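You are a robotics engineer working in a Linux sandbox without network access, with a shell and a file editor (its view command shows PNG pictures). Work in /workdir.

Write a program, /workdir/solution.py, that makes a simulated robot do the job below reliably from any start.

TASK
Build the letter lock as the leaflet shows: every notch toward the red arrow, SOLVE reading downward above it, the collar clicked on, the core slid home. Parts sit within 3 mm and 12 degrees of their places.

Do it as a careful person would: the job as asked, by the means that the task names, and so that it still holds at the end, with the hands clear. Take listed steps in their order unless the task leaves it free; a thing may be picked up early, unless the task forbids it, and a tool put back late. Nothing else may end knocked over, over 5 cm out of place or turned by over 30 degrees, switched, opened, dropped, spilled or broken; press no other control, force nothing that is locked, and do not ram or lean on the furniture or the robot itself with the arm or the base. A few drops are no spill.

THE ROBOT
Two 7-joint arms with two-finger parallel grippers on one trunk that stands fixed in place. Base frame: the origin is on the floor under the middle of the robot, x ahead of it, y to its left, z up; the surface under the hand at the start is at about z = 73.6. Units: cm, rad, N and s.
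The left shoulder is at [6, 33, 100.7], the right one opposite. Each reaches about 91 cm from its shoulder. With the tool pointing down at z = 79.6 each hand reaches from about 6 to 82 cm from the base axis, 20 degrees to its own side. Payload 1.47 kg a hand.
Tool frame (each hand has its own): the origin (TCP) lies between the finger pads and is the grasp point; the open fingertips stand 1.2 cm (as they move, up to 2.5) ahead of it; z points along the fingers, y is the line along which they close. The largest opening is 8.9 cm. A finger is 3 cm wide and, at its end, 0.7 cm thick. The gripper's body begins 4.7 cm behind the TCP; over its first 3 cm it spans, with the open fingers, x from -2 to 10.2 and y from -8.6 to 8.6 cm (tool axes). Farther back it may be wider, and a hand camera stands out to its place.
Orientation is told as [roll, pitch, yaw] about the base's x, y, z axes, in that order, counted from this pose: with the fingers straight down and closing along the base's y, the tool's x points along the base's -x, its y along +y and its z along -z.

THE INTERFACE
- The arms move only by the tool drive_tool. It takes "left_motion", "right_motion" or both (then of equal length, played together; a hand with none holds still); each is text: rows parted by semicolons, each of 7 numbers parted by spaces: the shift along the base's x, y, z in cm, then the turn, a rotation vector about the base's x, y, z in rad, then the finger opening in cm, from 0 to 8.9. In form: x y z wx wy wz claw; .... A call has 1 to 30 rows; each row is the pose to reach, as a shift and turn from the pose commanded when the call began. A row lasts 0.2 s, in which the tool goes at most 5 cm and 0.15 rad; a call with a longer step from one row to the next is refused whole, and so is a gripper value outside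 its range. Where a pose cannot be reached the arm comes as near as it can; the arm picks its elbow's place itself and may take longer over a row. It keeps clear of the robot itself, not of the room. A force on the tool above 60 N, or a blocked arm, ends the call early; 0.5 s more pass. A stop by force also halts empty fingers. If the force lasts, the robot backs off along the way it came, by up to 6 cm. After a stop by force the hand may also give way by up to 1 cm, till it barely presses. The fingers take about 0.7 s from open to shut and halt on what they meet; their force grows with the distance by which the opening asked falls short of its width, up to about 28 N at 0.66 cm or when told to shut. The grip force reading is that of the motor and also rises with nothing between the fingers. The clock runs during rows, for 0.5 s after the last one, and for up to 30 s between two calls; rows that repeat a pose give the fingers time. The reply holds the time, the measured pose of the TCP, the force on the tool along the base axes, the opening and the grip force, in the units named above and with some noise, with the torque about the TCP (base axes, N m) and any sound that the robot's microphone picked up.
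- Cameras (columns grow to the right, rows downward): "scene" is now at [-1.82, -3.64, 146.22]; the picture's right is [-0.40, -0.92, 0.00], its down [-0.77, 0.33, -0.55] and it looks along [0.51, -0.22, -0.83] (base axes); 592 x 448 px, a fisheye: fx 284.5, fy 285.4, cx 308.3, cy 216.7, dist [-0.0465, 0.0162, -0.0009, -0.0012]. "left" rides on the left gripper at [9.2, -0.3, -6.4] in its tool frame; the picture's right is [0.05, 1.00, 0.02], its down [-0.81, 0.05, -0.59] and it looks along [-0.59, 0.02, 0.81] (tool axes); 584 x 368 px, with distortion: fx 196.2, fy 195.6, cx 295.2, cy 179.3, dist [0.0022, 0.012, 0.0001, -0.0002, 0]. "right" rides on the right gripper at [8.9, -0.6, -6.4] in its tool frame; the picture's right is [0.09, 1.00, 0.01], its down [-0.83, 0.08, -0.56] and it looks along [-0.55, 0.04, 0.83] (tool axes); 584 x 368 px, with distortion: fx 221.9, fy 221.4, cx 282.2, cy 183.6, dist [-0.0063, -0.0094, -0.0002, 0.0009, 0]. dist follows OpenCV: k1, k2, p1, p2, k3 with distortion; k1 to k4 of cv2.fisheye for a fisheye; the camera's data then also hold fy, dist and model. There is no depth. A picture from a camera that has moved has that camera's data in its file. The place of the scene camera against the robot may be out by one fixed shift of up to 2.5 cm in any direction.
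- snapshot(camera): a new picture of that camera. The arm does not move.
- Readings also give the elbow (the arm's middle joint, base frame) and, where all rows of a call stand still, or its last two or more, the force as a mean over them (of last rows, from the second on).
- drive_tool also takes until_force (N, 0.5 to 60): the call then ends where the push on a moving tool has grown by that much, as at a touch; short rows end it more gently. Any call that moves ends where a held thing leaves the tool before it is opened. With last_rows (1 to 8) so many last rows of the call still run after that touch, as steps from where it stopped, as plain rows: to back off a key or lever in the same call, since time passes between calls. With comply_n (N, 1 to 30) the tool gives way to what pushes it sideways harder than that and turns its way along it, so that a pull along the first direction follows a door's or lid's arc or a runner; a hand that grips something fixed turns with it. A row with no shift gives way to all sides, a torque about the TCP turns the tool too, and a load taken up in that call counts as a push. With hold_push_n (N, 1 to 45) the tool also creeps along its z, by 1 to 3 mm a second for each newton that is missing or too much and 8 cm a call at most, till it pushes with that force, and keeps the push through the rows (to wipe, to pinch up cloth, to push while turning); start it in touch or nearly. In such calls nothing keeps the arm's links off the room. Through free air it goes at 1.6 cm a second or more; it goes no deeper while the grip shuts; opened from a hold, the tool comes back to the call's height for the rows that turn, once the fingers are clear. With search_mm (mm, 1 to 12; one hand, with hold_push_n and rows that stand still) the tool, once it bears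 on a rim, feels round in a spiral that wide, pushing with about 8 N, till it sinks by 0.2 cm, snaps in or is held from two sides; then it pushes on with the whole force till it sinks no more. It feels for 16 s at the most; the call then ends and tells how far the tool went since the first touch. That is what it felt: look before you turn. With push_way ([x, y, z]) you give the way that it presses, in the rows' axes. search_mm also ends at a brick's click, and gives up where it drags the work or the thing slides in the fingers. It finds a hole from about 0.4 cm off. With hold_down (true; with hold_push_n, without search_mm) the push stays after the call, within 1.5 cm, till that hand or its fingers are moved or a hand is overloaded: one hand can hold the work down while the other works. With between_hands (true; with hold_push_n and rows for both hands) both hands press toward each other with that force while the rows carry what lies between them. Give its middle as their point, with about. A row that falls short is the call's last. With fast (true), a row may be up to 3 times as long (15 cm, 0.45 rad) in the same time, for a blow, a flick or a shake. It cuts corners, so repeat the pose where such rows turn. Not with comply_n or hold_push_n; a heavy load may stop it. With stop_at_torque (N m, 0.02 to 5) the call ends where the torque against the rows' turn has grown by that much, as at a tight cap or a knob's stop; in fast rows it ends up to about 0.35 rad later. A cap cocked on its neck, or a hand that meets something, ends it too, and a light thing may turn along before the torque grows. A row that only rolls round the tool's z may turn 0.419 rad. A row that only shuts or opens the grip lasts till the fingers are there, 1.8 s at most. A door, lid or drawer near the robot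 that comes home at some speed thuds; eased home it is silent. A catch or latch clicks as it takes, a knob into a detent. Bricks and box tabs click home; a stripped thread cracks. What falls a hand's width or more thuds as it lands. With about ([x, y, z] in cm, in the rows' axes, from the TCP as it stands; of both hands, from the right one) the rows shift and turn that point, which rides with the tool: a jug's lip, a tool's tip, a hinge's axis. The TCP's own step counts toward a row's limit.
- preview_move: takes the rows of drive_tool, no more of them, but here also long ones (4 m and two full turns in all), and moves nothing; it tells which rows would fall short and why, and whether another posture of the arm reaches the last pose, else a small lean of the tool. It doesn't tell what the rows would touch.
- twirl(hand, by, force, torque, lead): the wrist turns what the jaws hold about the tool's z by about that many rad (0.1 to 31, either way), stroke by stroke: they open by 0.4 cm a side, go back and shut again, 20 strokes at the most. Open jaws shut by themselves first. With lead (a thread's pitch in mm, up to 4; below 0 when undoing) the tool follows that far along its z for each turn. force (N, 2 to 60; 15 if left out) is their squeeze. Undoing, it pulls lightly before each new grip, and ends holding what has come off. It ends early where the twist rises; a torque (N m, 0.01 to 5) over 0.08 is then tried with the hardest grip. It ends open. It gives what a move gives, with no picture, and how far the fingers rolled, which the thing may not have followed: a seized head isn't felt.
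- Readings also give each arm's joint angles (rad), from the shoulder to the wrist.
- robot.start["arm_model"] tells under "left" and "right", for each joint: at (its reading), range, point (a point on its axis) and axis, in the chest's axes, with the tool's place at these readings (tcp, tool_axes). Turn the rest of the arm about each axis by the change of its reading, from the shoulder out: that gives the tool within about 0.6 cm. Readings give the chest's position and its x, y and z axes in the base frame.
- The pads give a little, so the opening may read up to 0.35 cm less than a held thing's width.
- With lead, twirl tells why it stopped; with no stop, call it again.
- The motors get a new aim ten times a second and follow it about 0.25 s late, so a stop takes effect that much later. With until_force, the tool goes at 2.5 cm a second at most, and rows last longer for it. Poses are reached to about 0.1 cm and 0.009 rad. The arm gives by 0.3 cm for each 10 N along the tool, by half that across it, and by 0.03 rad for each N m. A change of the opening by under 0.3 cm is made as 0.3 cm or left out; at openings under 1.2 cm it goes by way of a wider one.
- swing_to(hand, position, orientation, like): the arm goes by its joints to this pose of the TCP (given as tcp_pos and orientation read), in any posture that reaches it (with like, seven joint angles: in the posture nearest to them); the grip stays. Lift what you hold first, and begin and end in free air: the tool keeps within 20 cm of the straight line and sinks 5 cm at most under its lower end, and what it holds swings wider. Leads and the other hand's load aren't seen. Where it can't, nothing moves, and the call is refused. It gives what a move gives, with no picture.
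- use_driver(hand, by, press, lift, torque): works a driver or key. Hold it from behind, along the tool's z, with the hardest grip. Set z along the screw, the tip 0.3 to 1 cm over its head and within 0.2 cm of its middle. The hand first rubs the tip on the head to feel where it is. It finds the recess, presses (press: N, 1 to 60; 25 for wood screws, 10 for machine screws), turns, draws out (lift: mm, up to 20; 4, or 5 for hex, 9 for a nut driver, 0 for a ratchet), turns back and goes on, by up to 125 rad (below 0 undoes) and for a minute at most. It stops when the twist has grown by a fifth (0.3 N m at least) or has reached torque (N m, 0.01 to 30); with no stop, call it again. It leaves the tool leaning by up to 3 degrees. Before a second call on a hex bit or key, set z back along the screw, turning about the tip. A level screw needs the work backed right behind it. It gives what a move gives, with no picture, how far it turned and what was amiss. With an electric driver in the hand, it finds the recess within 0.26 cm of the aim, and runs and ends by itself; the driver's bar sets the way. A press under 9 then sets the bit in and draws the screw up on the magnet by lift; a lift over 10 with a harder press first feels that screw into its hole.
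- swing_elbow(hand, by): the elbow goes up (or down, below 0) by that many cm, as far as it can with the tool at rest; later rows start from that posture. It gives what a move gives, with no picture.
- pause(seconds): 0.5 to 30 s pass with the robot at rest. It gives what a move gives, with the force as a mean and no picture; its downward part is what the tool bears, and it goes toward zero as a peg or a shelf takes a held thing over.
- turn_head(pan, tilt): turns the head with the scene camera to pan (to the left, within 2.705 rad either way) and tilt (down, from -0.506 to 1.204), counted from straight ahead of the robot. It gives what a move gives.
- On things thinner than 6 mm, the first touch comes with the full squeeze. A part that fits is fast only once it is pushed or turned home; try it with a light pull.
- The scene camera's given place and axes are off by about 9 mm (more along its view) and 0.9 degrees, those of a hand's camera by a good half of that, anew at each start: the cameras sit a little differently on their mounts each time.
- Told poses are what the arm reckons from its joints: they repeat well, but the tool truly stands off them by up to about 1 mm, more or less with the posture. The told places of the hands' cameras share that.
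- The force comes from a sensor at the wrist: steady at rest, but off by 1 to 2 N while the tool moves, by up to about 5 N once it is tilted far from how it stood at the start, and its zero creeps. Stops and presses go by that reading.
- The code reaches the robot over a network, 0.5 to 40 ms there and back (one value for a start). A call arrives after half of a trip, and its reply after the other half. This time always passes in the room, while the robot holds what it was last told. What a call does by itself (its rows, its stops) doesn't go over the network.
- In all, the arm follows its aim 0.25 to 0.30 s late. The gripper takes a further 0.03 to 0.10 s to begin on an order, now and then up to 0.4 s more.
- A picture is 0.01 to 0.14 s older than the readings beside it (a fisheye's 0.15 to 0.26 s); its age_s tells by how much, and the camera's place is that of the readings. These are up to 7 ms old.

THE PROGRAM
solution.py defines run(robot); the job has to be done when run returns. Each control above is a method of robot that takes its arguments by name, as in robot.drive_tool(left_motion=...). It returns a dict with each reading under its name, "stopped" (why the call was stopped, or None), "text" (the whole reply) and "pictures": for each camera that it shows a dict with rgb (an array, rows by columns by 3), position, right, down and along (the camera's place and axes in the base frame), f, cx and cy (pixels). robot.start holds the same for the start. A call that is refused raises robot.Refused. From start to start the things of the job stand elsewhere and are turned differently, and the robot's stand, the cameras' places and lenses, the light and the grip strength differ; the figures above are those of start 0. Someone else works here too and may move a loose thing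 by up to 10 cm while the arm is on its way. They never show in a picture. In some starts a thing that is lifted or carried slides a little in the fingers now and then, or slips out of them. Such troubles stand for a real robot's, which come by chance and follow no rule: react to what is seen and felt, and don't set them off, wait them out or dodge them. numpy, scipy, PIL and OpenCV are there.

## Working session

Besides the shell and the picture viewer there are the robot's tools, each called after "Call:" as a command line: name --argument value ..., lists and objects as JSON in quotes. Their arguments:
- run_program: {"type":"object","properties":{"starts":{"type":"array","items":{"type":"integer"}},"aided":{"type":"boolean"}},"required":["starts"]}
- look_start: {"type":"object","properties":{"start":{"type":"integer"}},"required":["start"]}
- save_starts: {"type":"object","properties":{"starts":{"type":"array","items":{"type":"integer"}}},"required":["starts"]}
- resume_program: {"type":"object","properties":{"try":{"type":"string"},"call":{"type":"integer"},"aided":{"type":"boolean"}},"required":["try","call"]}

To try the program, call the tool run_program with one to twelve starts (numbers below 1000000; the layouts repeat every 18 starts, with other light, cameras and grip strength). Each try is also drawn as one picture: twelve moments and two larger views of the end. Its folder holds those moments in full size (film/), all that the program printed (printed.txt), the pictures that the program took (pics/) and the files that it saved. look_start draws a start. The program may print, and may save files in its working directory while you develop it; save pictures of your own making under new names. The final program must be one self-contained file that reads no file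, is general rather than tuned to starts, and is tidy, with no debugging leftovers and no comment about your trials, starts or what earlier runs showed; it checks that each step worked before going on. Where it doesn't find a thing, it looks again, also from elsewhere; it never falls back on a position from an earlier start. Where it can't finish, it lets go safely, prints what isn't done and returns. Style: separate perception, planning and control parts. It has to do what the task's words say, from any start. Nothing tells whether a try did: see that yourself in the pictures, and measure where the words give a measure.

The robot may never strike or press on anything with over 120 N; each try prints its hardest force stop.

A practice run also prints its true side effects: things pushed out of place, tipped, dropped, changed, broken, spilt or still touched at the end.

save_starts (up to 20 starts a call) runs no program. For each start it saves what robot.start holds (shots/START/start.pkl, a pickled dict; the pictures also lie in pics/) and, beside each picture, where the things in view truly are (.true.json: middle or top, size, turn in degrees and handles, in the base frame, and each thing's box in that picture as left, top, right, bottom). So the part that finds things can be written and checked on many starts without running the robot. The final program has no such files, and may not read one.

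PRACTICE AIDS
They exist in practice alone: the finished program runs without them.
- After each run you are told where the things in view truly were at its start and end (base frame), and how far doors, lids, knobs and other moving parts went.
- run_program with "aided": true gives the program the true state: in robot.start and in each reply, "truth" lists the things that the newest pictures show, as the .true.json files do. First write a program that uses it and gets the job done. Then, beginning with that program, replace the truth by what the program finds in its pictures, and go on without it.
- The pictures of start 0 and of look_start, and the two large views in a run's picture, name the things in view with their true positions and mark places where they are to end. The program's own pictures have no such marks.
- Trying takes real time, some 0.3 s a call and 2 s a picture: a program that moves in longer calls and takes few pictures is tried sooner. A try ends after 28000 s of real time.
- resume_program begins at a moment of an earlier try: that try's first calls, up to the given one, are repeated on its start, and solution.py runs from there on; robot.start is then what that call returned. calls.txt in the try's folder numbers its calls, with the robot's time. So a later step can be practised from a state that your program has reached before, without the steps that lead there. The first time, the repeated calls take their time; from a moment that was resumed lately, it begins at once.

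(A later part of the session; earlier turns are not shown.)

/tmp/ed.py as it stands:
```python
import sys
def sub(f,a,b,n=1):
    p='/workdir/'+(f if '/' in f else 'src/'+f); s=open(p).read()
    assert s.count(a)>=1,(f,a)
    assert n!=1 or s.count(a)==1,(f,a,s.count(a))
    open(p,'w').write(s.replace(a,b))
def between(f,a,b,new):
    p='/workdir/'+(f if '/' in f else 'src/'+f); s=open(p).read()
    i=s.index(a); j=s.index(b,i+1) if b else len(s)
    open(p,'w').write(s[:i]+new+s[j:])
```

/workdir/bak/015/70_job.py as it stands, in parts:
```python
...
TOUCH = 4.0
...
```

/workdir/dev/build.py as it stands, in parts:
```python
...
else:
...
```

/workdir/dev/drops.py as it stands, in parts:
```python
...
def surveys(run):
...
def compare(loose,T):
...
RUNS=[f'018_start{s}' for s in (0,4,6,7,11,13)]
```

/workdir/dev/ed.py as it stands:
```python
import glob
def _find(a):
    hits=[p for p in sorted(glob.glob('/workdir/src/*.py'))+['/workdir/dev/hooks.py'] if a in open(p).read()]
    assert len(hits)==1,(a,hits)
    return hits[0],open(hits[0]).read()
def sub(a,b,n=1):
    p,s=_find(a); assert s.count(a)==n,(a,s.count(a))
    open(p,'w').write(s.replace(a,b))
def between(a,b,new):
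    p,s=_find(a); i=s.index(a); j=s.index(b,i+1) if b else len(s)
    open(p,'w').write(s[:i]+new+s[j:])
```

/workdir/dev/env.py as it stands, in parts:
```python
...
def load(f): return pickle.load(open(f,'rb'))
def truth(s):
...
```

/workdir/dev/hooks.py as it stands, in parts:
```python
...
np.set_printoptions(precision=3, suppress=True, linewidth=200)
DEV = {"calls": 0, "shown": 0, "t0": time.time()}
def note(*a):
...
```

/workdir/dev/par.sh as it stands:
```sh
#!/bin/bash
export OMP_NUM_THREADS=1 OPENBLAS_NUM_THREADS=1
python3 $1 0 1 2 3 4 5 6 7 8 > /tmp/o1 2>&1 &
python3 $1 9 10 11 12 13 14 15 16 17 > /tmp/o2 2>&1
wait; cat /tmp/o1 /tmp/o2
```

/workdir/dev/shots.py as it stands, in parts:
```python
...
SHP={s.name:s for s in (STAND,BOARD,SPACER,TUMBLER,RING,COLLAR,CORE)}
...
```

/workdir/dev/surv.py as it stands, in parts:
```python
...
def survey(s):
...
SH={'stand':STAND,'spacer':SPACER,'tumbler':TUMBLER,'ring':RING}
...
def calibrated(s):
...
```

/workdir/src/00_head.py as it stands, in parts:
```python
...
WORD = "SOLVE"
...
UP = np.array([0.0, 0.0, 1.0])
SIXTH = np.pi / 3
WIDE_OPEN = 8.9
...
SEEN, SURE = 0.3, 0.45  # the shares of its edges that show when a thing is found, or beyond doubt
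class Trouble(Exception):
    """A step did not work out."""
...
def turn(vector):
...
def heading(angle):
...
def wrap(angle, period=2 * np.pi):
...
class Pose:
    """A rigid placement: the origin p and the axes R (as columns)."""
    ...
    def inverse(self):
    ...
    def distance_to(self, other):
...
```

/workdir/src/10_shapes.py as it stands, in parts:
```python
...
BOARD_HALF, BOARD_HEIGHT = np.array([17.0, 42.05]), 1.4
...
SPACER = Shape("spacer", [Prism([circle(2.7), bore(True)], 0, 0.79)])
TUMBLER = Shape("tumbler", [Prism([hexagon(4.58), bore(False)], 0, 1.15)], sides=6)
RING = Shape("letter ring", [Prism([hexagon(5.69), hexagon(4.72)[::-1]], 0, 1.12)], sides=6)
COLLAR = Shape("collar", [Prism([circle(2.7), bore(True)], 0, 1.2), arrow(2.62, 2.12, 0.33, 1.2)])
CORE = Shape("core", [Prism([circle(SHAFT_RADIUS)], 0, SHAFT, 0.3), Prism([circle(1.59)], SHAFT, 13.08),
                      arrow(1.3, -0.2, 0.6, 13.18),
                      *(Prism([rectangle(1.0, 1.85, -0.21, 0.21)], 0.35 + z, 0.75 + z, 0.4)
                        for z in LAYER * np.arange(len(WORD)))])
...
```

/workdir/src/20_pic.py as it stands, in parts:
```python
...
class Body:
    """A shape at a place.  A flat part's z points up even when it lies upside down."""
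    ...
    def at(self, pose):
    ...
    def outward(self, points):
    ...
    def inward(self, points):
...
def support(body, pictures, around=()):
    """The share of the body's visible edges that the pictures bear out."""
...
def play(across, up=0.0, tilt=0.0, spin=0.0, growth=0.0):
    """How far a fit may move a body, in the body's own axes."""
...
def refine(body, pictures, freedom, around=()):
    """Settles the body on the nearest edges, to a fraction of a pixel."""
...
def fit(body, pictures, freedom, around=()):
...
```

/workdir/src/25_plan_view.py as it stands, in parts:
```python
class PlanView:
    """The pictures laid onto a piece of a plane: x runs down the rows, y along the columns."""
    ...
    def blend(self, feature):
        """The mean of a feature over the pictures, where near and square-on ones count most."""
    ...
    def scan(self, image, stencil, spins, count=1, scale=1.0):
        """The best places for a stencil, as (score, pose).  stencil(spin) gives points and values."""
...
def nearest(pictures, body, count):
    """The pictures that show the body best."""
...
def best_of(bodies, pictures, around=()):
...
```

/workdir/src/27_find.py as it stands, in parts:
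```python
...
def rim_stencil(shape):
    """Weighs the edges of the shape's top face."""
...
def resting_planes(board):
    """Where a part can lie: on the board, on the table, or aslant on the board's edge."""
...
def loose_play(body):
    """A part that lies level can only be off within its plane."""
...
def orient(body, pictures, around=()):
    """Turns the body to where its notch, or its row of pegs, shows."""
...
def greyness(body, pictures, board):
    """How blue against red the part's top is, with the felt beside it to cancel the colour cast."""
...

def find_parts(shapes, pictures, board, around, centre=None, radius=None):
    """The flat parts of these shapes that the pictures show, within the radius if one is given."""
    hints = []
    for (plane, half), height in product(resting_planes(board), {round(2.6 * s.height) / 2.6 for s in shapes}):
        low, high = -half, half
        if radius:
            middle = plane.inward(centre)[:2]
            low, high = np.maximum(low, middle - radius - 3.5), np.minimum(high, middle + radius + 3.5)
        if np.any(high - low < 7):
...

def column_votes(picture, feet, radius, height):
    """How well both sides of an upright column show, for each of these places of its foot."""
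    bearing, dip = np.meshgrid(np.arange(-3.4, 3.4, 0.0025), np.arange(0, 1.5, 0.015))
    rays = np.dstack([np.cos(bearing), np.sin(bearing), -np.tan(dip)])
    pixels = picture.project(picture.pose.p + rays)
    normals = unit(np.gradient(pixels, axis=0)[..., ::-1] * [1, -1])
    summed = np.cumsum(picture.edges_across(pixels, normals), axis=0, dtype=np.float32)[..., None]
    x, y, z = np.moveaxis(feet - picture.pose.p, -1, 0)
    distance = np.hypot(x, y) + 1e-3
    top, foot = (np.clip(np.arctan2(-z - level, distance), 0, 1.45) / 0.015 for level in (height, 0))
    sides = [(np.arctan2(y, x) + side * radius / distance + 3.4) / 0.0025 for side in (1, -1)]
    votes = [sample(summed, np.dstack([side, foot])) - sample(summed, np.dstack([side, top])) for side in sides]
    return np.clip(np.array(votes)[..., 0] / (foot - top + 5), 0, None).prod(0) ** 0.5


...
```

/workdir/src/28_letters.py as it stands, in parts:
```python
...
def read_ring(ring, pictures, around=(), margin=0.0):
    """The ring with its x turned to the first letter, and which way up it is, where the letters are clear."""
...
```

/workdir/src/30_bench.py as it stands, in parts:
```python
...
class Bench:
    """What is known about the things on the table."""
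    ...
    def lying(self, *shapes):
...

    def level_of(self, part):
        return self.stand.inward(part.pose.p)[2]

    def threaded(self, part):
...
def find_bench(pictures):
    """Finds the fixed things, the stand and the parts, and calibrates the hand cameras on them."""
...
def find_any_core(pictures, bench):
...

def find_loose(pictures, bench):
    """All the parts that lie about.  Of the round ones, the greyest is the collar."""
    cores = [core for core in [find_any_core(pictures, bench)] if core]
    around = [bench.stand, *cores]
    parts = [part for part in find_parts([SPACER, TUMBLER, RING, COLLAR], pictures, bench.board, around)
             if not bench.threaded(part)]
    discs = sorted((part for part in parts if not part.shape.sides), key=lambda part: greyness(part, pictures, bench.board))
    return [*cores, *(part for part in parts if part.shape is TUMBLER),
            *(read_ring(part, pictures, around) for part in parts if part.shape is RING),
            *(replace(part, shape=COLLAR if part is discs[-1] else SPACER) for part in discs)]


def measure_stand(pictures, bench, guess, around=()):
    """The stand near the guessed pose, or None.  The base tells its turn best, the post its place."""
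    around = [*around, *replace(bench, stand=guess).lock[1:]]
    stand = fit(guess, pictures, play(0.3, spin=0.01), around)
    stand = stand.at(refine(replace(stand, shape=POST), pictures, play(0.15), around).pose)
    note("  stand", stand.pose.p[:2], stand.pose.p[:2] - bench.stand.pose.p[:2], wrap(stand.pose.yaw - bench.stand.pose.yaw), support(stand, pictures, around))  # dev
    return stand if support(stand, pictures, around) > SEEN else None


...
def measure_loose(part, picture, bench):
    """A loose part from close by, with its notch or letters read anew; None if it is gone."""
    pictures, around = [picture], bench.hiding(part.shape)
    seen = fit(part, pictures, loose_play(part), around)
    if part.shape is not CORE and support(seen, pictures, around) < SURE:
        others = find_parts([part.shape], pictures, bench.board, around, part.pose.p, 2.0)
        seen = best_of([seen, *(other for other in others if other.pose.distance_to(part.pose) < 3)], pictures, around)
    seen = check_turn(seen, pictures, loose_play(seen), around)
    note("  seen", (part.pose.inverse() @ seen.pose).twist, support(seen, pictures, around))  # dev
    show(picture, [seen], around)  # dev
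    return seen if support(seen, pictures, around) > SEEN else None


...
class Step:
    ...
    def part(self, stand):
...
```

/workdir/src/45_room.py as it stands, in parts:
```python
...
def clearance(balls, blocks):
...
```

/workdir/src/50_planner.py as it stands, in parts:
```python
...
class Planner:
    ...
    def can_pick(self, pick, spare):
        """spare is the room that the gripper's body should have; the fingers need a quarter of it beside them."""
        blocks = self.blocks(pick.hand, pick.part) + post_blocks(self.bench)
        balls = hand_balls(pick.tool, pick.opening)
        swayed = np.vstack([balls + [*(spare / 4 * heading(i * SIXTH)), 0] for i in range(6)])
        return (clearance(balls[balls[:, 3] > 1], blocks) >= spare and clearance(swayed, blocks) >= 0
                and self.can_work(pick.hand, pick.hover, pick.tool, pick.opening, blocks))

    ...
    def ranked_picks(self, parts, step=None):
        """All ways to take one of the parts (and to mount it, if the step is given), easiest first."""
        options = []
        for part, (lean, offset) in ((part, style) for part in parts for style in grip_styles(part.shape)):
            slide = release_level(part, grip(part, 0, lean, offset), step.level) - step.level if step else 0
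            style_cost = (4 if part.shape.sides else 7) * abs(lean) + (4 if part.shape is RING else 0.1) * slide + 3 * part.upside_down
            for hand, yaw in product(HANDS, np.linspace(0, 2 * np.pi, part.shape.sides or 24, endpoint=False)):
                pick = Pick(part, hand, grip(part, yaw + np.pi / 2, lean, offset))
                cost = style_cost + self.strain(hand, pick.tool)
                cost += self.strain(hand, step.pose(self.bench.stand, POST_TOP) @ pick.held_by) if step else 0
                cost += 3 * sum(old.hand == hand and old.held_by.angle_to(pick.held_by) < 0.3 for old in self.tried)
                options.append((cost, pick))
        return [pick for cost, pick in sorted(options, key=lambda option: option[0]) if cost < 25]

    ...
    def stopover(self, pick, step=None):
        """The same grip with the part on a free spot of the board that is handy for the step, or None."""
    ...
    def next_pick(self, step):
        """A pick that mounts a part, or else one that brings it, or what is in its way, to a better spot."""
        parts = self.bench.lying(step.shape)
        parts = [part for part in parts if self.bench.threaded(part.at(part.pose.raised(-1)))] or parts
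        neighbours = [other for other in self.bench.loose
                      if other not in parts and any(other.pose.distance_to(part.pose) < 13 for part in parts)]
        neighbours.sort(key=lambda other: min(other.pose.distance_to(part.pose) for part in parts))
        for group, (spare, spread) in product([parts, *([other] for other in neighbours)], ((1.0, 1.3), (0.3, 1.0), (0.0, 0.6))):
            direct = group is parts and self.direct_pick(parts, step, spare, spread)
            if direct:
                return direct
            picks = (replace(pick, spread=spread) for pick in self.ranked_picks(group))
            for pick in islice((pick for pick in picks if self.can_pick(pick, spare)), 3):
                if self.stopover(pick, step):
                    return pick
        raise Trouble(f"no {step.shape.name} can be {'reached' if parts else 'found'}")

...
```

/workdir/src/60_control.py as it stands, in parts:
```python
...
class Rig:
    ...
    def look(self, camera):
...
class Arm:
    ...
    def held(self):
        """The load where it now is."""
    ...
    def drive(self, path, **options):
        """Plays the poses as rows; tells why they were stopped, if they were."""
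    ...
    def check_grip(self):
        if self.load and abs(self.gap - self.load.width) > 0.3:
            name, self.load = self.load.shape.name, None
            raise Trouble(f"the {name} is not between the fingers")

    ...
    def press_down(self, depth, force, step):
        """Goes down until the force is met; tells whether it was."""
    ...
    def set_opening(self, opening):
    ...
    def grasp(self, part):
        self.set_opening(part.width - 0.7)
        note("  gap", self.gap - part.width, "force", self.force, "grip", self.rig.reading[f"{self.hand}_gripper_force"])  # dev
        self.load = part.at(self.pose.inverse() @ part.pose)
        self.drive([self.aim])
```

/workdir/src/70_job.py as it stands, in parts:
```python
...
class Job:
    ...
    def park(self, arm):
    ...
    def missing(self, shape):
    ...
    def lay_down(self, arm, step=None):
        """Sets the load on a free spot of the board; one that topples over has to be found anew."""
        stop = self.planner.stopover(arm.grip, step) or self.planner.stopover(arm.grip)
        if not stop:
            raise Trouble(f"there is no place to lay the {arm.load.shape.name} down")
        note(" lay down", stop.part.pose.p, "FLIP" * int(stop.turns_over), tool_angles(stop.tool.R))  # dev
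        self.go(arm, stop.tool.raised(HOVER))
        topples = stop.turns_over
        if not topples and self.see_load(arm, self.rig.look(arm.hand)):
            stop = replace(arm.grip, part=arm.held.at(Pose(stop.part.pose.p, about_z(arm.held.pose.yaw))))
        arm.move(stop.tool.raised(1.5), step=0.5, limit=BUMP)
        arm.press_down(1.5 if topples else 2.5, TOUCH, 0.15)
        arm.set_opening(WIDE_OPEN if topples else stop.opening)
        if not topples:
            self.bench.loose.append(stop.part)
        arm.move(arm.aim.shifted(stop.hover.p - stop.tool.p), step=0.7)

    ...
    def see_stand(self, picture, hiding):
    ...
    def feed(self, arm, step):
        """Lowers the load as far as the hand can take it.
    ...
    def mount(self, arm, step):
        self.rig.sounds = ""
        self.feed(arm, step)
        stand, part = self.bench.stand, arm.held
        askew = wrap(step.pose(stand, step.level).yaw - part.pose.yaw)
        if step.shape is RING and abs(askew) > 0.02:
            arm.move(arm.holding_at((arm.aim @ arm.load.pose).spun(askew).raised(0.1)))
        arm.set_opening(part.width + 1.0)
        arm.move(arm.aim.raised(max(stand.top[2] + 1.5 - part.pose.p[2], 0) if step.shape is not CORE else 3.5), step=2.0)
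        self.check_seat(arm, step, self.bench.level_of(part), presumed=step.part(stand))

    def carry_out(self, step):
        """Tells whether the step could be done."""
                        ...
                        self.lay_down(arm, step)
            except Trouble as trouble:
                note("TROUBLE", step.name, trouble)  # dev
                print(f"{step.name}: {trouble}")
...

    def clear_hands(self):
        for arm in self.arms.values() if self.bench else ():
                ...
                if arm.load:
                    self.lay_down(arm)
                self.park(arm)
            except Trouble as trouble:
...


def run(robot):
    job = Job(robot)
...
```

```bash
cd /workdir && python3 - <<'E'
exec(open('dev/ed.py').read())
between("def find_parts(shapes","def column_votes",'''def rim_hints(shapes, pictures, scale, planes, centre, radius):
    """Bodies that lie on these planes, each with how well its rim shows; near the centre, if one is given."""
    hints = []
    for (plane, half), height in product(planes, {round(2.6 * shape.height) / 2.6 for shape in shapes}):
        low, high = -half, half
        if radius:
            middle = plane.inward(centre)[:2]
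            low, high = np.maximum(low, middle - radius - 3.5), np.minimum(high, middle + radius + 3.5)
        if np.any(high - low < 7):
            continue
        view = PlanView(pictures, plane @ Pose([*(low + high) / 2, height * scale]), (high - low) / 2, 7)
        edges = view.blend(edginess)
        for shape in (shape for shape in shapes if abs(shape.height - height) < 0.2):
            spins = np.arange(0, SIXTH, 0.105) if shape.sides else [0.0]
            hints += [(score, Body(shape, pose @ Pose(-height * scale * UP), scale))
                      for score, pose in view.scan(edges, rim_stencil(shape), spins, 16, scale) if score > 0.17]
    return [body for score, body in hints
            if not any(score < 0.7 * rival and other.pose.distance_to(body.pose) < 2 for rival, other in hints)]


def fit_propped(body, pictures, around):
    """Fits a part that may lie on or lean against something, at any slope."""
    starts = [Pose(body.top, turn(0.35 * heading(i * SIXTH)) @ body.pose.R) @ Pose(-body.height * UP) for i in range(6)]
    best = best_of([fit(body.at(pose), pictures, play(0.4, 0.4, 0.2, 0.15), around) for pose in starts], pictures, around)
    return fit(best, pictures, play(0.25, 0.3, 0.15, 0.12), around)


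def find_parts(shapes, pictures, board, around, centre=None, radius=None):
    """The flat parts of these shapes that the pictures show, within the radius if one is given."""
    found = []
    raised = [(board.pose.raised(1.2), BOARD_HALF * board.scale + 6)]
    for planes, propped in ((resting_planes(board), False), (raised, True)):
        for body in rim_hints(shapes, pictures, board.scale, planes, centre, radius):
            views = nearest(pictures, body, 3)
            body = fit_propped(body, views, around) if propped else fit(body, views, loose_play(body), around)
            found.append((support(body, views, around) - 0.06 * propped, body, views))
    parts = []
    for share, body, views in sorted(found, key=lambda entry: -entry[0]):
        apart = min((np.linalg.norm((body.top - other.top)[:2]) for other in parts), default=np.inf)
        DBG.append((share, apart, body))  # dev
        if apart > 1.8 and share > (SEEN if apart > 3.5 else 1.15 * SEEN):
            parts.append(refine(orient(body, views, around), views, loose_play(body), around))
    return parts


''')
sub("Bodies that lie on these planes, each with how well its rim shows; near the centre, if one is given.","Bodies on these planes whose rims seem to show; near the centre, if a radius is given.")
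between("def find_loose(","def measure_stand",'''def find_loose(pictures, bench):
    """All the parts that lie about.  Of the round ones, the greyest is the collar, unless that is missing."""
    cores = [core for core in [find_any_core(pictures, bench)] if core]
    around = [bench.stand, *cores]
    parts = [part for part in find_parts([SPACER, TUMBLER, RING, COLLAR], pictures, bench.board, around)
             if not bench.threaded(part)]
    discs = {part: greyness(part, pictures, bench.board) for part in parts if not part.shape.sides}
    complete = len(discs) + sum(not part.shape.sides for part in bench.mounted) > len(WORD)
    collar = max((part for part in discs if complete or discs[part] > -0.28), key=discs.get, default=None)
    return [*cores, *(part for part in parts if part.shape is TUMBLER),
            *(read_ring(part, pictures, around) for part in parts if part.shape is RING),
            *(replace(part, shape=COLLAR if part is collar else SPACER) for part in discs)]


''')
E
echo "DBG=[]" >> dev/env.py
cat > dev/drop_test.py <<'E'
exec(open('/workdir/dev/drops.py').read())
for run in sys.argv[1:]:
    run='018_start'+run
    for c,P,b,T in surveys(run)[1:]:
        t0=time.time(); DBG.clear(); b.loose=find_loose(P,b)
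        miss,extra=compare(b.loose,T); z=b.board.pose.p[2]
        print(run,c,'found',len(b.loose),'collar',[(x.pose.p.round(1).tolist(),round(np.degrees(x.pose.tilt))) for x in b.lying(COLLAR)],'%.0fs'%(time.time()-t0),'marginal',['%s %.2f/%.1f'%(x.shape.name[:3],s,a) for s,a,x in DBG if 0.26<s<0.37 and a>1.8 and not b.threaded(x)])
        for t in miss: print('   MISS',t['name'],np.array(t['centre'])-[0,0,z],t['tilt'])
        for x in extra: print('   extra',x.shape.name,(x.pose.outward(x.height/2*UP)-[0,0,z]).round(1),round(np.degrees(x.pose.tilt)),'%.2f'%support(x,nearest(P,x,3),[b.stand]))
E
export OMP_NUM_THREADS=1 OPENBLAS_NUM_THREADS=1; python3 dev/drop_test.py 0 4 6 > /tmp/o1 2>&1 & python3 dev/drop_test.py 7 11 13 > /tmp/o2 2>&1; wait; cat /tmp/o1 /tmp/o2
```

```text
018_start0 142 found 17 collar [([49.5, -19.6, 77.8], 1)] 32s marginal []
018_start0 227 found 17 collar [([49.5, -19.6, 77.2], 0)] 33s marginal []
018_start0 312 found 17 collar [([49.5, -19.6, 77.5], 2)] 28s marginal []
018_start0 402 found 17 collar [([49.5, -19.6, 77.8], 1)] 30s marginal []
018_start4 145 found 17 collar [([43.1, 0.8, 76.3], 11)] 30s marginal []
018_start4 234 found 17 collar [([43.1, 0.9, 76.3], 11)] 25s marginal []
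018_start4 320 found 17 collar [([43.1, 0.8, 76.3], 11)] 22s marginal []
018_start4 413 found 17 collar [([43.7, 0.9, 76.3], 12)] 27s marginal []
018_start6 142 found 17 collar [([46.4, -16.6, 76.3], 0)] 30s marginal []
018_start6 234 found 16 collar [([46.4, -16.6, 76.9], 2)] 29s marginal []
018_start6 317 found 16 collar [([46.4, -16.6, 76.8], 2)] 28s marginal ['tum 0.36/10.9']
018_start6 413 found 15 collar [([46.4, -16.6, 76.3], 0)] 27s marginal []
018_start7 143 found 17 collar [([52.1, -4.0, 76.0], 0)] 28s marginal []
018_start7 223 found 17 collar [([52.1, -4.1, 76.6], 4)] 30s marginal []
018_start7 306 found 17 collar [([52.2, -4.1, 76.4], 5)] 29s marginal []
018_start7 400 found 16 collar [([52.1, -4.0, 76.0], 0)] 29s marginal []
   MISS spacer [ 47.    -22.7     0.265] 180
018_start11 142 found 16 collar [([36.3, 0.3, 74.7], 0)] 31s marginal []
   MISS spacer [47.1   16.8    1.459] 163
018_start11 221 found 17 collar [([36.4, 0.2, 74.6], 0)] 30s marginal ['spa 0.35/1.9']
018_start11 300 found 16 collar [([36.4, 0.2, 74.6], 0)] 27s marginal []
   MISS spacer [46.7   16.5    1.259] 155
018_start11 393 found 15 collar [([36.5, 0.2, 74.6], 0)] 29s marginal ['tum 0.32/5.9', 'spa 0.32/2.6']
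   MISS spacer [46.6   16.2    1.259] 157
   MISS spacer [44.9   18.3    1.859] 41
018_start13 143 found 16 collar [([43.3, 6.3, 76.1], 3)] 28s marginal []
   MISS letter ring [ 27.3   -10.1   -74.877] 0
018_start13 225 found 16 collar [([43.3, 6.3, 76.1], 2)] 29s marginal []
   MISS letter ring [ 27.3   -10.1   -74.877] 0
018_start13 307 found 16 collar [([43.4, 6.3, 75.8], 0)] 30s marginal []
   MISS letter ring [ 27.3   -10.1   -74.877] 0
018_start13 407 found 15 collar [([43.4, 6.3, 75.8], 0)] 30s marginal []
   MISS tumbler [52.2   13.6   13.423] 59
   MISS letter ring [ 27.3   -10.1   -74.877] 0
```

```bash
cd /workdir && python3 - <<'E'
exec(open('dev/ed.py').read())
between("def find_parts(shapes","def column_votes",'''def find_parts(shapes, pictures, board, around, centre=None, radius=None):
    """The flat parts of these shapes that the pictures show, within the radius if one is given."""
    found = []
    for body in rim_hints(shapes, pictures, board.scale, resting_planes(board), centre, radius):
        views = nearest(pictures, body, 3)
        body = fit(body, views, loose_play(body), around)
        found.append((support(body, views, around), body, views))
    for body in rim_hints(shapes, pictures, board.scale, [(board.pose.raised(1.2), BOARD_HALF + 5)], centre, radius):
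        views = nearest(pictures, body, 3)
        body = fit_propped(body, views, around)
        if body.pose.tilt > 0.13 or board.inward(body.pose.p)[2] > 0.6:
            found.append((support(body, views, around) - 0.05, body, views))
    parts = []
    for share, body, views in sorted(found, key=lambda entry: -entry[0]):
        apart = min((np.linalg.norm((body.top - other.top)[:2]) for other in parts), default=np.inf)
        DBG.append((share, apart, body))  # dev
        if apart > 1.8 and share > (SEEN if apart > 3.5 else 1.1 * SEEN):
            parts.append(refine(orient(body, views, around), views, loose_play(body), around))
    return parts


def find_again(part, pictures, board, around):
    """Whatever fits best of the part as it is and the like parts found close to it."""
    others = find_parts([part.shape], pictures, board, around, part.pose.p, 2.0)
    return best_of([part, *(other for other in others if other.pose.distance_to(part.pose) < 3)], pictures, around)


''')
sub("""    return [*cores, *(part for part in parts if part.shape is TUMBLER),
            *(read_ring(part, pictures, around) for part in parts if part.shape is RING),
            *(replace(part, shape=COLLAR if part is collar else SPACER) for part in discs)]
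""","""    loose = [*cores, *(part for part in parts if part.shape is TUMBLER),
             *(read_ring(part, pictures, around) for part in parts if part.shape is RING)]
    for disc in discs:
        part = replace(disc, shape=COLLAR if disc is collar else SPACER)
        loose.append(part if part.shape is disc.shape else find_again(part, nearest(pictures, part, 3), bench.board, around))
    return loose
""")
sub("""        others = find_parts([part.shape], pictures, bench.board, around, part.pose.p, 2.0)
        seen = best_of([seen, *(other for other in others if other.pose.distance_to(part.pose) < 3)], pictures, around)
""","""        seen = find_again(seen, pictures, bench.board, around)
""")
sub('DEV = {"calls"','DBG = []\nDEV = {"calls"')
E
cat > dev/bench_test.py <<'E'
exec(open('/workdir/dev/surv.py').read())
for s in map(int,sys.argv[1:]):
    P=survey(s)[2:]; t0=time.time(); DBG.clear(); b=find_bench(P); T=truth(s); o=[]
    for t in T:
        if t['name']=='stand': continue
        x=min(b.loose,key=lambda x:np.linalg.norm(x.pose.outward(x.height/2*UP)-t['centre'])); d=np.linalg.norm(x.pose.outward(x.height/2*UP)-t['centre'])
        dy=abs(np.degrees(wrap(x.pose.yaw-np.radians(t['yaw']-90))))
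        if x.shape is not SH[t['name']] or d>0.3 or abs(np.degrees(x.pose.tilt)-t['tilt'])>3 or dy>8 or x.upside_down: o.append((t['name'],x.shape.name,round(d,2),t['tilt'],round(np.degrees(x.pose.tilt)),round(dy),x.upside_down))
    print(s,len(b.loose),[(x.shape.name,round(float(b.board.inward(x.pose.p)[2]),2),round(np.degrees(x.pose.tilt))) for x in b.lying(COLLAR,CORE)],o,'%.0fs'%(time.time()-t0),['%s %.2f/%.1f'%(x.shape.name[:3],s,a) for s,a,x in DBG if 0.24<s<0.37 and a>1.8 and not b.threaded(x)])
E
time bash dev/par.sh dev/bench_test.py
```

```text
0 17 [('core', 0.0, 0), ('collar', 0.0, 0)] [('ring', 'letter ring', np.float64(0.08), 0, 0, 180, False)] 32s []
1 17 [('core', 0.0, 0), ('collar', 0.0, 0)] [('tumbler', 'tumbler', np.float64(0.33), 0, 1, 0, False), ('ring', 'letter ring', np.float64(0.06), 0, 0, 120, False), ('ring', 'letter ring', np.float64(0.1), 0, 0, 120, False)] 30s []
2 17 [('core', 0.0, 0), ('collar', 0.0, 0)] [] 31s []
3 17 [('core', 0.0, 0), ('collar', 0.0, 0)] [('ring', 'letter ring', np.float64(0.07), 0, 0, 60, False)] 36s []
4 17 [('core', 0.0, 0), ('collar', 0.0, 0)] [] 31s []
5 17 [('core', 0.0, 0), ('collar', 0.0, 0)] [] 30s []
6 17 [('core', 0.0, 0), ('collar', -0.25, 24)] [('ring', 'letter ring', np.float64(0.11), 0, 0, 179, False)] 35s []
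7 17 [('core', 0.0, 0), ('collar', 0.0, 0)] [('ring', 'letter ring', np.float64(0.16), 0, 0, 120, False)] 29s []
8 17 [('core', 0.0, 0), ('collar', 0.0, 0)] [('ring', 'letter ring', np.float64(0.11), 0, 0, 120, False)] 29s []
9 17 [('core', 0.0, 0), ('collar', 0.0, 0)] [] 31s []
10 17 [('core', 0.0, 0), ('collar', -0.08, 30)] [] 31s []
11 17 [('core', 0.0, 0), ('collar', 0.0, 0)] [('ring', 'letter ring', np.float64(0.07), 0, 0, 180, False), ('ring', 'letter ring', np.float64(0.07), 0, 0, 179, False), ('tumbler', 'tumbler', np.float64(0.32), 0, 10, 1, False), ('ring', 'letter ring', np.float64(0.07), 0, 0, 60, False)] 33s []
12 17 [('core', 0.0, 0), ('collar', 0.0, 0)] [] 29s []
13 17 [('core', 0.0, 0), ('collar', 0.0, 0)] [('ring', 'letter ring', np.float64(0.12), 0, 0, 60, False), ('ring', 'letter ring', np.float64(0.08), 0, 0, 120, False)] 36s ['spa 0.35/12.5']
14 17 [('core', 0.0, 0), ('collar', 0.0, 0)] [('ring', 'letter ring', np.float64(0.06), 0, 0, 120, False), ('ring', 'letter ring', np.float64(0.07), 0, 0, 120, False)] 33s []
15 17 [('collar', 0.0, 0), ('core', -0.34, 57)] [] 34s []
16 17 [('core', 0.0, 0), ('collar', 0.0, 0)] [('ring', 'letter ring', np.float64(0.08), 0, 0, 120, False)] 29s []
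17 17 [('core', 0.0, 0), ('collar', 0.0, 0)] [] 31s []
real	4m48.211s
user	9m21.901s
sys	0m5.156s
```

```bash
cd /workdir && cat > /tmp/t.py <<'E'
exec(open('/workdir/dev/surv.py').read()); exec(open('/workdir/dev/drops.py').read())
def both(P,b,t,sh):
    c=np.array(t['centre']); A=[b.stand,*b.lying(CORE)]; out=[]
    for planes,f in ((resting_planes(b.board),lambda x,V:fit(x,V,loose_play(x),A)),([(b.board.pose.raised(1.2),BOARD_HALF+5)],lambda x,V:fit_propped(x,V,A))):
        L=[]
        for x in rim_hints([sh],P,b.scale,planes,c,1.5):
            V=nearest(P,x,3); x=f(x,V)
            if x.pose.distance_to(Pose(c))<2.5: L.append((support(x,V,A),x,V))
        out.append(max(L,key=lambda e:e[0]) if L else (0,None,None))
    return out
ims=[]
if sys.argv[1]=='a':
  for s in (1,11,13):
    P,bo,st=calibrated(s); F,L,B=found(s,bo.scale); b=Bench(bo,st,L,B,F)
    for t in truth(s):
        if t['name']=='stand': continue
        (s1,x1,V),(s2,x2,_)=both(P,b,t,SH[t['name']])
        if s2>s1+0.02 or s1<0.38 or abs(np.degrees(x1.pose.tilt)-t['tilt'])>0.7 and t['tilt']==0: print(s,t['name'],t['centre'],t['tilt'],'%.2f t%d z%.2f'%(s1,np.degrees(x1.pose.tilt),bo.inward(x1.pose.p)[2]),x2 and '%.2f t%d z%.2f'%(s2,np.degrees(x2.pose.tilt),bo.inward(x2.pose.p)[2]))
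else:
  seen=[]
  for run in RUNS:
    for c,P,b,T in surveys(run):
        for t in compare(b.loose,T)[0]:
            if t['centre'][2]<50 or t['tilt']%180==0 or any(r==run and np.linalg.norm(np.subtract(t['centre'],o))<0.7 for r,o in seen): continue
            seen.append((run,t['centre'])); (s1,x1,V),(s2,x2,_)=both(P,b,t,SHP[t['name']]); print(run,t['name'],t['tilt'],'%.2f %.2f'%(s1,s2))
E
export OMP_NUM_THREADS=1 OPENBLAS_NUM_THREADS=1; python3 /tmp/t.py a > /tmp/o1 2>&1 & python3 /tmp/t.py b > /tmp/o2 2>&1; wait; cat /tmp/o1 /tmp/o2
```

```text
1 tumbler [35.7, 48.4, 74.8] 0 0.52 t0 z-1.34 0.30 t31 z0.25
1 ring [33.4, -12.0, 76.1] 0 0.62 t0 z0.04 0.64 t0 z0.12
1 tumbler [45.3, 23.6, 76.2] 0 0.47 t0 z0.01 0.59 t1 z0.33
1 ring [42.5, -30.5, 76.1] 0 0.68 t0 z0.03 0.70 t1 z0.15
1 spacer [33.0, 7.3, 76.0] 0 0.46 t0 z-0.03 0.49 t0 z-0.14
1 ring [49.0, -10.4, 76.1] 0 0.66 t0 z0.03 0.69 t1 z0.14
1 spacer [63.0, 5.5, 76.0] 0 0.37 t0 z-0.03 0.42 t1 z-0.24
1 ring [50.6, -24.9, 76.1] 0 0.70 t0 z0.02 0.72 t4 z0.12
1 spacer [36.6, 18.8, 76.0] 0 0.47 t0 z0.04 0.52 t0 z0.32
1 ring [58.0, -15.0, 76.1] 0 0.60 t0 z0.04 0.67 t0 z0.23
11 ring [35.5, -13.2, 75.1] 0 0.52 t0 z0.03 0.65 t0 z0.35
11 ring [50.0, -15.4, 75.1] 0 0.68 t0 z0.01 0.74 t1 z0.32
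11 spacer [38.9, 24.4, 74.9] 0 0.51 t0 z-0.01 0.54 t4 z-0.19
11 tumbler [58.4, 19.4, 75.1] 0 0.46 t0 z0.00 0.49 t1 z-0.14
11 ring [43.8, -30.6, 75.1] 0 0.56 t0 z0.03 0.63 t0 z0.35
11 spacer [39.8, 39.5, 74.9] 0 0.57 t0 z0.01 0.60 t2 z0.29
11 tumbler [51.8, 31.4, 75.1] 0 0.57 t0 z0.01 0.60 t7 z0.18
11 ring [59.6, -17.4, 75.1] 0 0.61 t0 z0.02 0.67 t2 z0.30
11 spacer [55.0, -25.8, 74.9] 0 0.46 t0 z0.02 0.54 t1 z0.34
13 spacer [35.5, 24.1, 76.1] 0 0.39 t0 z0.06 0.51 t0 z0.35
13 tumbler [52.9, 30.9, 76.3] 0 0.54 t0 z0.03 0.60 t0 z0.23
13 ring [41.5, -5.3, 76.3] 0 0.56 t0 z0.03 0.61 t0 z0.28
13 tumbler [51.8, 49.4, 76.3] 0 0.53 t0 z0.02 0.57 t0 z0.19
13 ring [66.1, -13.8, 76.3] 0 0.52 t0 z0.05 0.60 t0 z0.30
13 spacer [50.3, -25.3, 76.1] 0 0.48 t0 z0.03 0.52 t0 z0.22
13 tumbler [52.0, 42.3, 76.3] 0 0.54 t0 z0.02 0.57 t0 z0.20
13 ring [60.2, -23.4, 76.3] 0 0.61 t0 z0.03 0.65 t0 z0.22
13 spacer [63.8, 31.0, 76.1] 0 0.44 t0 z0.04 0.55 t1 z0.33
13 tumbler [59.7, 47.2, 76.3] 0 0.55 t0 z0.02 0.59 t0 z0.20
13 ring [63.2, -6.1, 76.3] 0 0.61 t0 z0.05 0.65 t0 z0.18
018_start0 tumbler 12 0.39 0.50
018_start0 spacer 18 0.26 0.47
018_start0 letter ring 167 0.39 0.66
018_start0 letter ring 156 0.36 0.67
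018_start0 spacer 19 0.27 0.44
018_start4 spacer 13 0.33 0.58
018_start4 letter ring 13 0.46 0.69
018_start4 tumbler 145 0.24 0.50
018_start6 letter ring 152 0.40 0.69
018_start6 tumbler 144 0.33 0.53
018_start7 spacer 152 0.28 0.53
018_start7 letter ring 27 0.35 0.67
018_start11 spacer 163 0.25 0.42
018_start11 letter ring 156 0.41 0.70
018_start11 spacer 157 0.00 0.00
018_start11 spacer 157 0.00 0.47
018_start11 spacer 41 0.00 0.39
018_start13 tumbler 141 0.25 0.52
018_start13 tumbler 59 0.00 0.00
```

```bash
cd /workdir && python3 - <<'E'
exec(open('dev/ed.py').read())
between("def find_parts(shapes","def find_again",'''def find_parts(shapes, pictures, board, around, centre=None, radius=None):
    """The flat parts of these shapes that the pictures show, within the radius if one is given.

    A part counts as propped up only if that fits much better than lying on a resting plane.
    """
    found = []
    for planes, propped in ((resting_planes(board), False), ([(board.pose.raised(1.2), BOARD_HALF + 5)], True)):
        for hint in rim_hints(shapes, pictures, board.scale, planes, centre, radius):
            views = nearest(pictures, hint, 3)
            body = fit_propped(hint, views, around) if propped else fit(hint, views, loose_play(hint), around)
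            if lies_flat(body, board) == lies_flat(hint, board):
                found.append((support(body, views, around) * (0.8 if propped else 1), body, views))
    parts = []
    for share, body, views in sorted(found, key=lambda entry: -entry[0]):
        DBG.append((share, min((np.linalg.norm((body.top - other.top)[:2]) for other in parts), default=99), body))  # dev
        if share > SEEN and all(np.linalg.norm((body.top - other.top)[:2]) > 1.8 for other in parts):
            parts.append(refine(orient(body, views, around), views, loose_play(body), around))
    return parts


''')
sub('''def fit_propped(''','''def lies_flat(body, board):
    return body.pose.tilt < 0.13 and board.inward(body.pose.p)[2] < 0.6


def fit_propped(''')
sub('''    def level_of(self, part):''','''    def covered(self, part):
        """Whether another part lies on this one."""
        return any(other.pose.distance_to(part.pose) < (other.width + part.width) / 2
                   and other.pose.p[2] > part.pose.p[2] + 0.3 for other in self.lying(SPACER, TUMBLER, RING, COLLAR))

    def level_of(self, part):''')
E
time bash dev/par.sh dev/bench_test.py | sed -E "s/\('ring', 'letter ring', np.float64\(0.[01][0-9]?\), 0, 0, [0-9]+, False\),? ?//g"
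```

```text
0 17 [('core', 0.0, 0), ('collar', 0.0, 0)] [] 30s []
1 17 [('core', 0.0, 0), ('collar', 0.0, 0)] [('tumbler', 'tumbler', np.float64(0.34), 0, 0, 0, False), ] 29s []
2 17 [('core', 0.0, 0), ('collar', 0.0, 0)] [] 31s []
3 17 [('core', 0.0, 0), ('collar', 0.0, 0)] [] 32s []
4 17 [('core', 0.0, 0), ('collar', 0.0, 0)] [] 29s []
5 17 [('core', 0.0, 0), ('collar', 0.0, 0)] [] 29s []
6 17 [('core', 0.0, 0), ('collar', -0.25, 24)] [] 33s []
7 17 [('core', 0.0, 0), ('collar', 0.0, 0)] [] 30s []
8 17 [('core', 0.0, 0), ('collar', 0.0, 0)] [] 30s []
9 17 [('core', 0.0, 0), ('collar', 0.0, 0)] [] 28s []
10 17 [('core', 0.0, 0), ('collar', -0.08, 30)] [] 31s []
11 17 [('core', 0.0, 0), ('collar', 0.0, 0)] [] 33s []
12 17 [('core', 0.0, 0), ('collar', 0.0, 0)] [] 27s []
13 17 [('core', 0.0, 0), ('collar', 0.0, 0)] [] 31s ['spa 0.35/12.5']
14 17 [('core', 0.0, 0), ('collar', 0.0, 0)] [] 30s []
15 17 [('collar', 0.0, 0), ('core', -0.34, 57)] [] 30s []
16 17 [('core', 0.0, 0), ('collar', 0.0, 0)] [] 29s []
17 17 [('core', 0.0, 0), ('collar', 0.0, 0)] [] 31s []
real	4m33.807s
user	8m55.086s
sys	0m5.316s
```

```bash
cd /workdir && export OMP_NUM_THREADS=1 OPENBLAS_NUM_THREADS=1; python3 dev/drop_test.py 0 4 6 > /tmp/o3 2>&1 & python3 dev/drop_test.py 7 11 13 > /tmp/o4 2>&1; wait; cat /tmp/o3 /tmp/o4
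```

```text
018_start0 142 found 17 collar [([49.5, -19.6, 77.4], 1)] 29s marginal []
018_start0 227 found 17 collar [([49.5, -19.6, 77.2], 0)] 27s marginal []
018_start0 312 found 17 collar [([49.6, -19.6, 77.5], 4)] 28s marginal ['spa 0.36/3.7', 'col 0.36/8.0']
018_start0 402 found 17 collar [([49.5, -19.6, 77.4], 2)] 28s marginal []
018_start4 145 found 17 collar [([43.2, 0.8, 75.9], 11)] 28s marginal ['col 0.36/99.0', 'col 0.32/3.7']
018_start4 234 found 17 collar [([43.2, 0.8, 76.0], 10)] 25s marginal ['col 0.29/3.7']
018_start4 320 found 17 collar [([43.0, 0.8, 75.5], 0)] 24s marginal ['col 0.31/3.7']
018_start4 413 found 17 collar [([43.8, 0.9, 75.9], 12)] 28s marginal ['spa 0.36/3.2', 'col 0.34/99.0', 'col 0.29/3.1']
018_start6 142 found 17 collar [([46.4, -16.6, 76.3], 0)] 27s marginal []
018_start6 234 found 16 collar [([46.4, -16.6, 76.3], 0)] 28s marginal []
018_start6 317 found 16 collar [([46.4, -16.6, 76.3], 0)] 26s marginal ['tum 0.34/10.9']
018_start6 413 found 15 collar [([46.4, -16.6, 76.3], 0)] 27s marginal []
018_start7 143 found 17 collar [([52.1, -4.0, 76.0], 0)] 26s marginal []
018_start7 223 found 17 collar [([52.1, -4.1, 76.0], 0)] 26s marginal []
018_start7 306 found 17 collar [([52.2, -4.1, 76.0], 0)] 28s marginal []
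018_start7 400 found 16 collar [([52.1, -4.0, 76.0], 0)] 27s marginal []
   MISS spacer [ 47.    -22.7     0.265] 180
018_start11 142 found 16 collar [([36.5, 0.2, 74.6], 0)] 28s marginal []
   MISS spacer [47.1   16.8    1.459] 163
018_start11 221 found 17 collar [([36.4, 0.2, 74.6], 0)] 28s marginal ['spa 0.33/1.9']
018_start11 300 found 16 collar [([36.4, 0.2, 74.6], 0)] 29s marginal ['spa 0.35/6.1']
   MISS spacer [46.7   16.5    1.259] 155
018_start11 393 found 16 collar [([36.5, 0.2, 74.6], 0)] 28s marginal ['tum 0.32/5.9', 'spa 0.30/2.6']
   MISS spacer [46.6   16.2    1.259] 157
018_start13 143 found 16 collar [([43.4, 6.3, 75.8], 0)] 26s marginal []
   MISS letter ring [ 27.3   -10.1   -74.877] 0
018_start13 225 found 16 collar [([43.4, 6.3, 75.8], 0)] 28s marginal []
   MISS letter ring [ 27.3   -10.1   -74.877] 0
018_start13 307 found 16 collar [([43.4, 6.3, 75.8], 0)] 28s marginal []
   MISS letter ring [ 27.3   -10.1   -74.877] 0
018_start13 407 found 15 collar [([43.4, 6.3, 75.8], 0)] 31s marginal []
   MISS tumbler [52.2   13.6   13.423] 59
   MISS letter ring [ 27.3   -10.1   -74.877] 0
```

```bash
cd /workdir && cat dev/exp_flip.py; python3 - <<'E'
exec(open('dev/ed.py').read())
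sub('''        return (clearance(balls[balls[:, 3] > 1], blocks) >= spare and clearance(swayed, blocks) >= 0
''','''        return (not self.bench.covered(pick.part)
                and clearance(balls[balls[:, 3] > 1], blocks) >= spare and clearance(swayed, blocks) >= 0
''')
sub('''            style_cost = (4 if part.shape.sides else 7) * abs(lean) + (4 if part.shape is RING else 0.1) * slide + 3 * part.upside_down
''','''            style_cost = (4 if part.shape.sides else 7) * abs(lean) + (4 if part.shape is RING else 0.1) * slide
            style_cost += 3 * part.upside_down - 4 * (self.bench.level_of(part) > 0.35)
''')
sub('''        neighbours = [other for other in self.bench.loose
                      if other not in parts and any(other.pose.distance_to(part.pose) < 13 for part in parts)]
        neighbours.sort(key=lambda other: min(other.pose.distance_to(part.pose) for part in parts))
''','''        if not parts:
            raise Trouble(f"no {step.shape.name} can be found")
        distances = {other: min(other.pose.distance_to(thing.pose) for thing in (self.bench.stand, *parts))
                     for other in self.bench.loose if other not in parts}
        neighbours = sorted((other for other in distances if distances[other] < 13), key=distances.get)
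''')
sub('''raise Trouble(f"no {step.shape.name} can be {'reached' if parts else 'found'}")''','''raise Trouble(f"no {step.shape.name} can be reached")''')
sub("if self.load and abs(self.gap - self.load.width) > 0.3:","if self.load and self.gap < self.opening + 0.2:")
sub('''        self.load = part.at(self.pose.inverse() @ part.pose)
        self.drive([self.aim])
''','''        self.load = part.at(self.pose.inverse() @ part.pose)
        self.drive([self.aim])
        if abs(self.gap - part.width) > 0.3:
            self.set_opening(opening)
            raise Trouble(f"the {part.shape.name} sits askew between the fingers")
''')
sub('''        self.set_opening(part.width - 0.7)
''','''        opening = self.opening
        self.set_opening(part.width - 0.7)
''')
E
```

```text
# experiment: turn a ring and the collar upside down first, and let go of parts on the way now and then
_carry=Job.carry_out; _check=check_turn; RNG=np.random.default_rng(); DEV["drop"]=0.0
def carry(self,step):
    global check_turn
    if self.bench is None:
        self.take_stock()
        check_turn=lambda part,*a: replace(_check(part,*a),upside_down=True)
        for st in (self.steps[8],self.steps[15])[:FLIPS]:
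            try:
                for p in self.bench.lying(st.shape): p.upside_down=True
                arm=self.fetch(st); self.lay_down(arm,st); self.rig.look(arm.hand)
            except Trouble as e: note("TROUBLE exp",e)
        check_turn=_check
        self.planner.tried.clear(); self.take_stock(); checkpoint(self)
    DEV["drop"]=DROP if step.shape is not CORE else 2*DROP
    return _carry(self,step)
Job.carry_out=carry
_swing=Arm.swing
def swing(self,goal,joints):
    if self.load and RNG.random()<DEV["drop"]:
        DEV["drop"]=0
        Q=np.linspace(self.joints,joints,int(np.abs(joints-self.joints).sum()/0.06)+5); path=[self.chain.forward(q)[0] for q in Q[1:]]
        k=RNG.integers(0,len(path)-2)
        if k: self.drive(path[:k])
        note("TROUBLE-DROP",self.load.shape.name,self.aim.p)
        self.opening=min(self.gap+1.0,8.9); self.drive(path[k:k+3])
    _swing(self,goal,joints)
Arm.swing=swing
FLIPS,DROP=2,0.4
```

```bash
cd /workdir && python3 - <<'E'
exec(open('dev/ed.py').read())
sub('''        stop = self.planner.stopover(arm.grip, step) or self.planner.stopover(arm.grip)
''','''        as_it_is = replace(arm.grip, part=replace(arm.held, upside_down=False))
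        stop = self.planner.stopover(arm.grip, step) or self.planner.stopover(as_it_is)
''')
sub('''        self.feed(arm, step)
''','''        self.feed(arm, step)
        self.see_stand(self.rig.look(arm.hand), arm.held)
''')
sub('''            except Trouble as trouble:
                note("TROUBLE"''','''            except (Trouble, ValueError) as trouble:
                note("TROUBLE"''')
between("    def clear_hands(self):","def run(robot):",'''    def let_go(self, arm):
        """Lays the load on a free spot, or else sets it gently on whatever is below."""
        try:
            self.lay_down(arm)
        except Trouble:
            if arm.load:
                arm.press_down(arm.held.pose.p[2] - self.bench.board.pose.p[2] + 2, TOUCH, 0.4)
                arm.set_opening(WIDE_OPEN)

    def clear_hands(self):
        for arm in self.arms.values() if self.bench else ():
            try:
                if arm.load:
                    self.let_go(arm)
                self.park(arm)
            except Trouble as trouble:
                print(f"clearing the {arm.hand} hand: {trouble}")


''') if False else None
p='/workdir/src/70_job.py'; s=open(p).read()
s=s.replace('''    def clear_hands(self):''','''    def let_go(self, arm):
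        """Lays the load on a free spot, or else sets it gently on whatever is below."""
        try:
            self.lay_down(arm)
        except Trouble:
            if arm.load:
                arm.press_down(arm.held.pose.p[2] - self.bench.board.pose.p[2] + 2, TOUCH, 0.4)
                arm.set_opening(WIDE_OPEN)

    def clear_hands(self):''').replace('''                    self.lay_down(arm)
                self.park(arm)''','''                    self.let_go(arm)
                self.park(arm)''')
open(p,'w').write(s)
E
sed -i 's/^FLIPS,DROP=.*/FLIPS,DROP=2,0.2/; s/else 2\*DROP/else 0.7/' dev/exp_flip.py
mkdir -p bak/022 && cp src/*.py bak/022/; EXP=dev/exp_flip.py python3 dev/build.py dev
```

```text
(no output)
```

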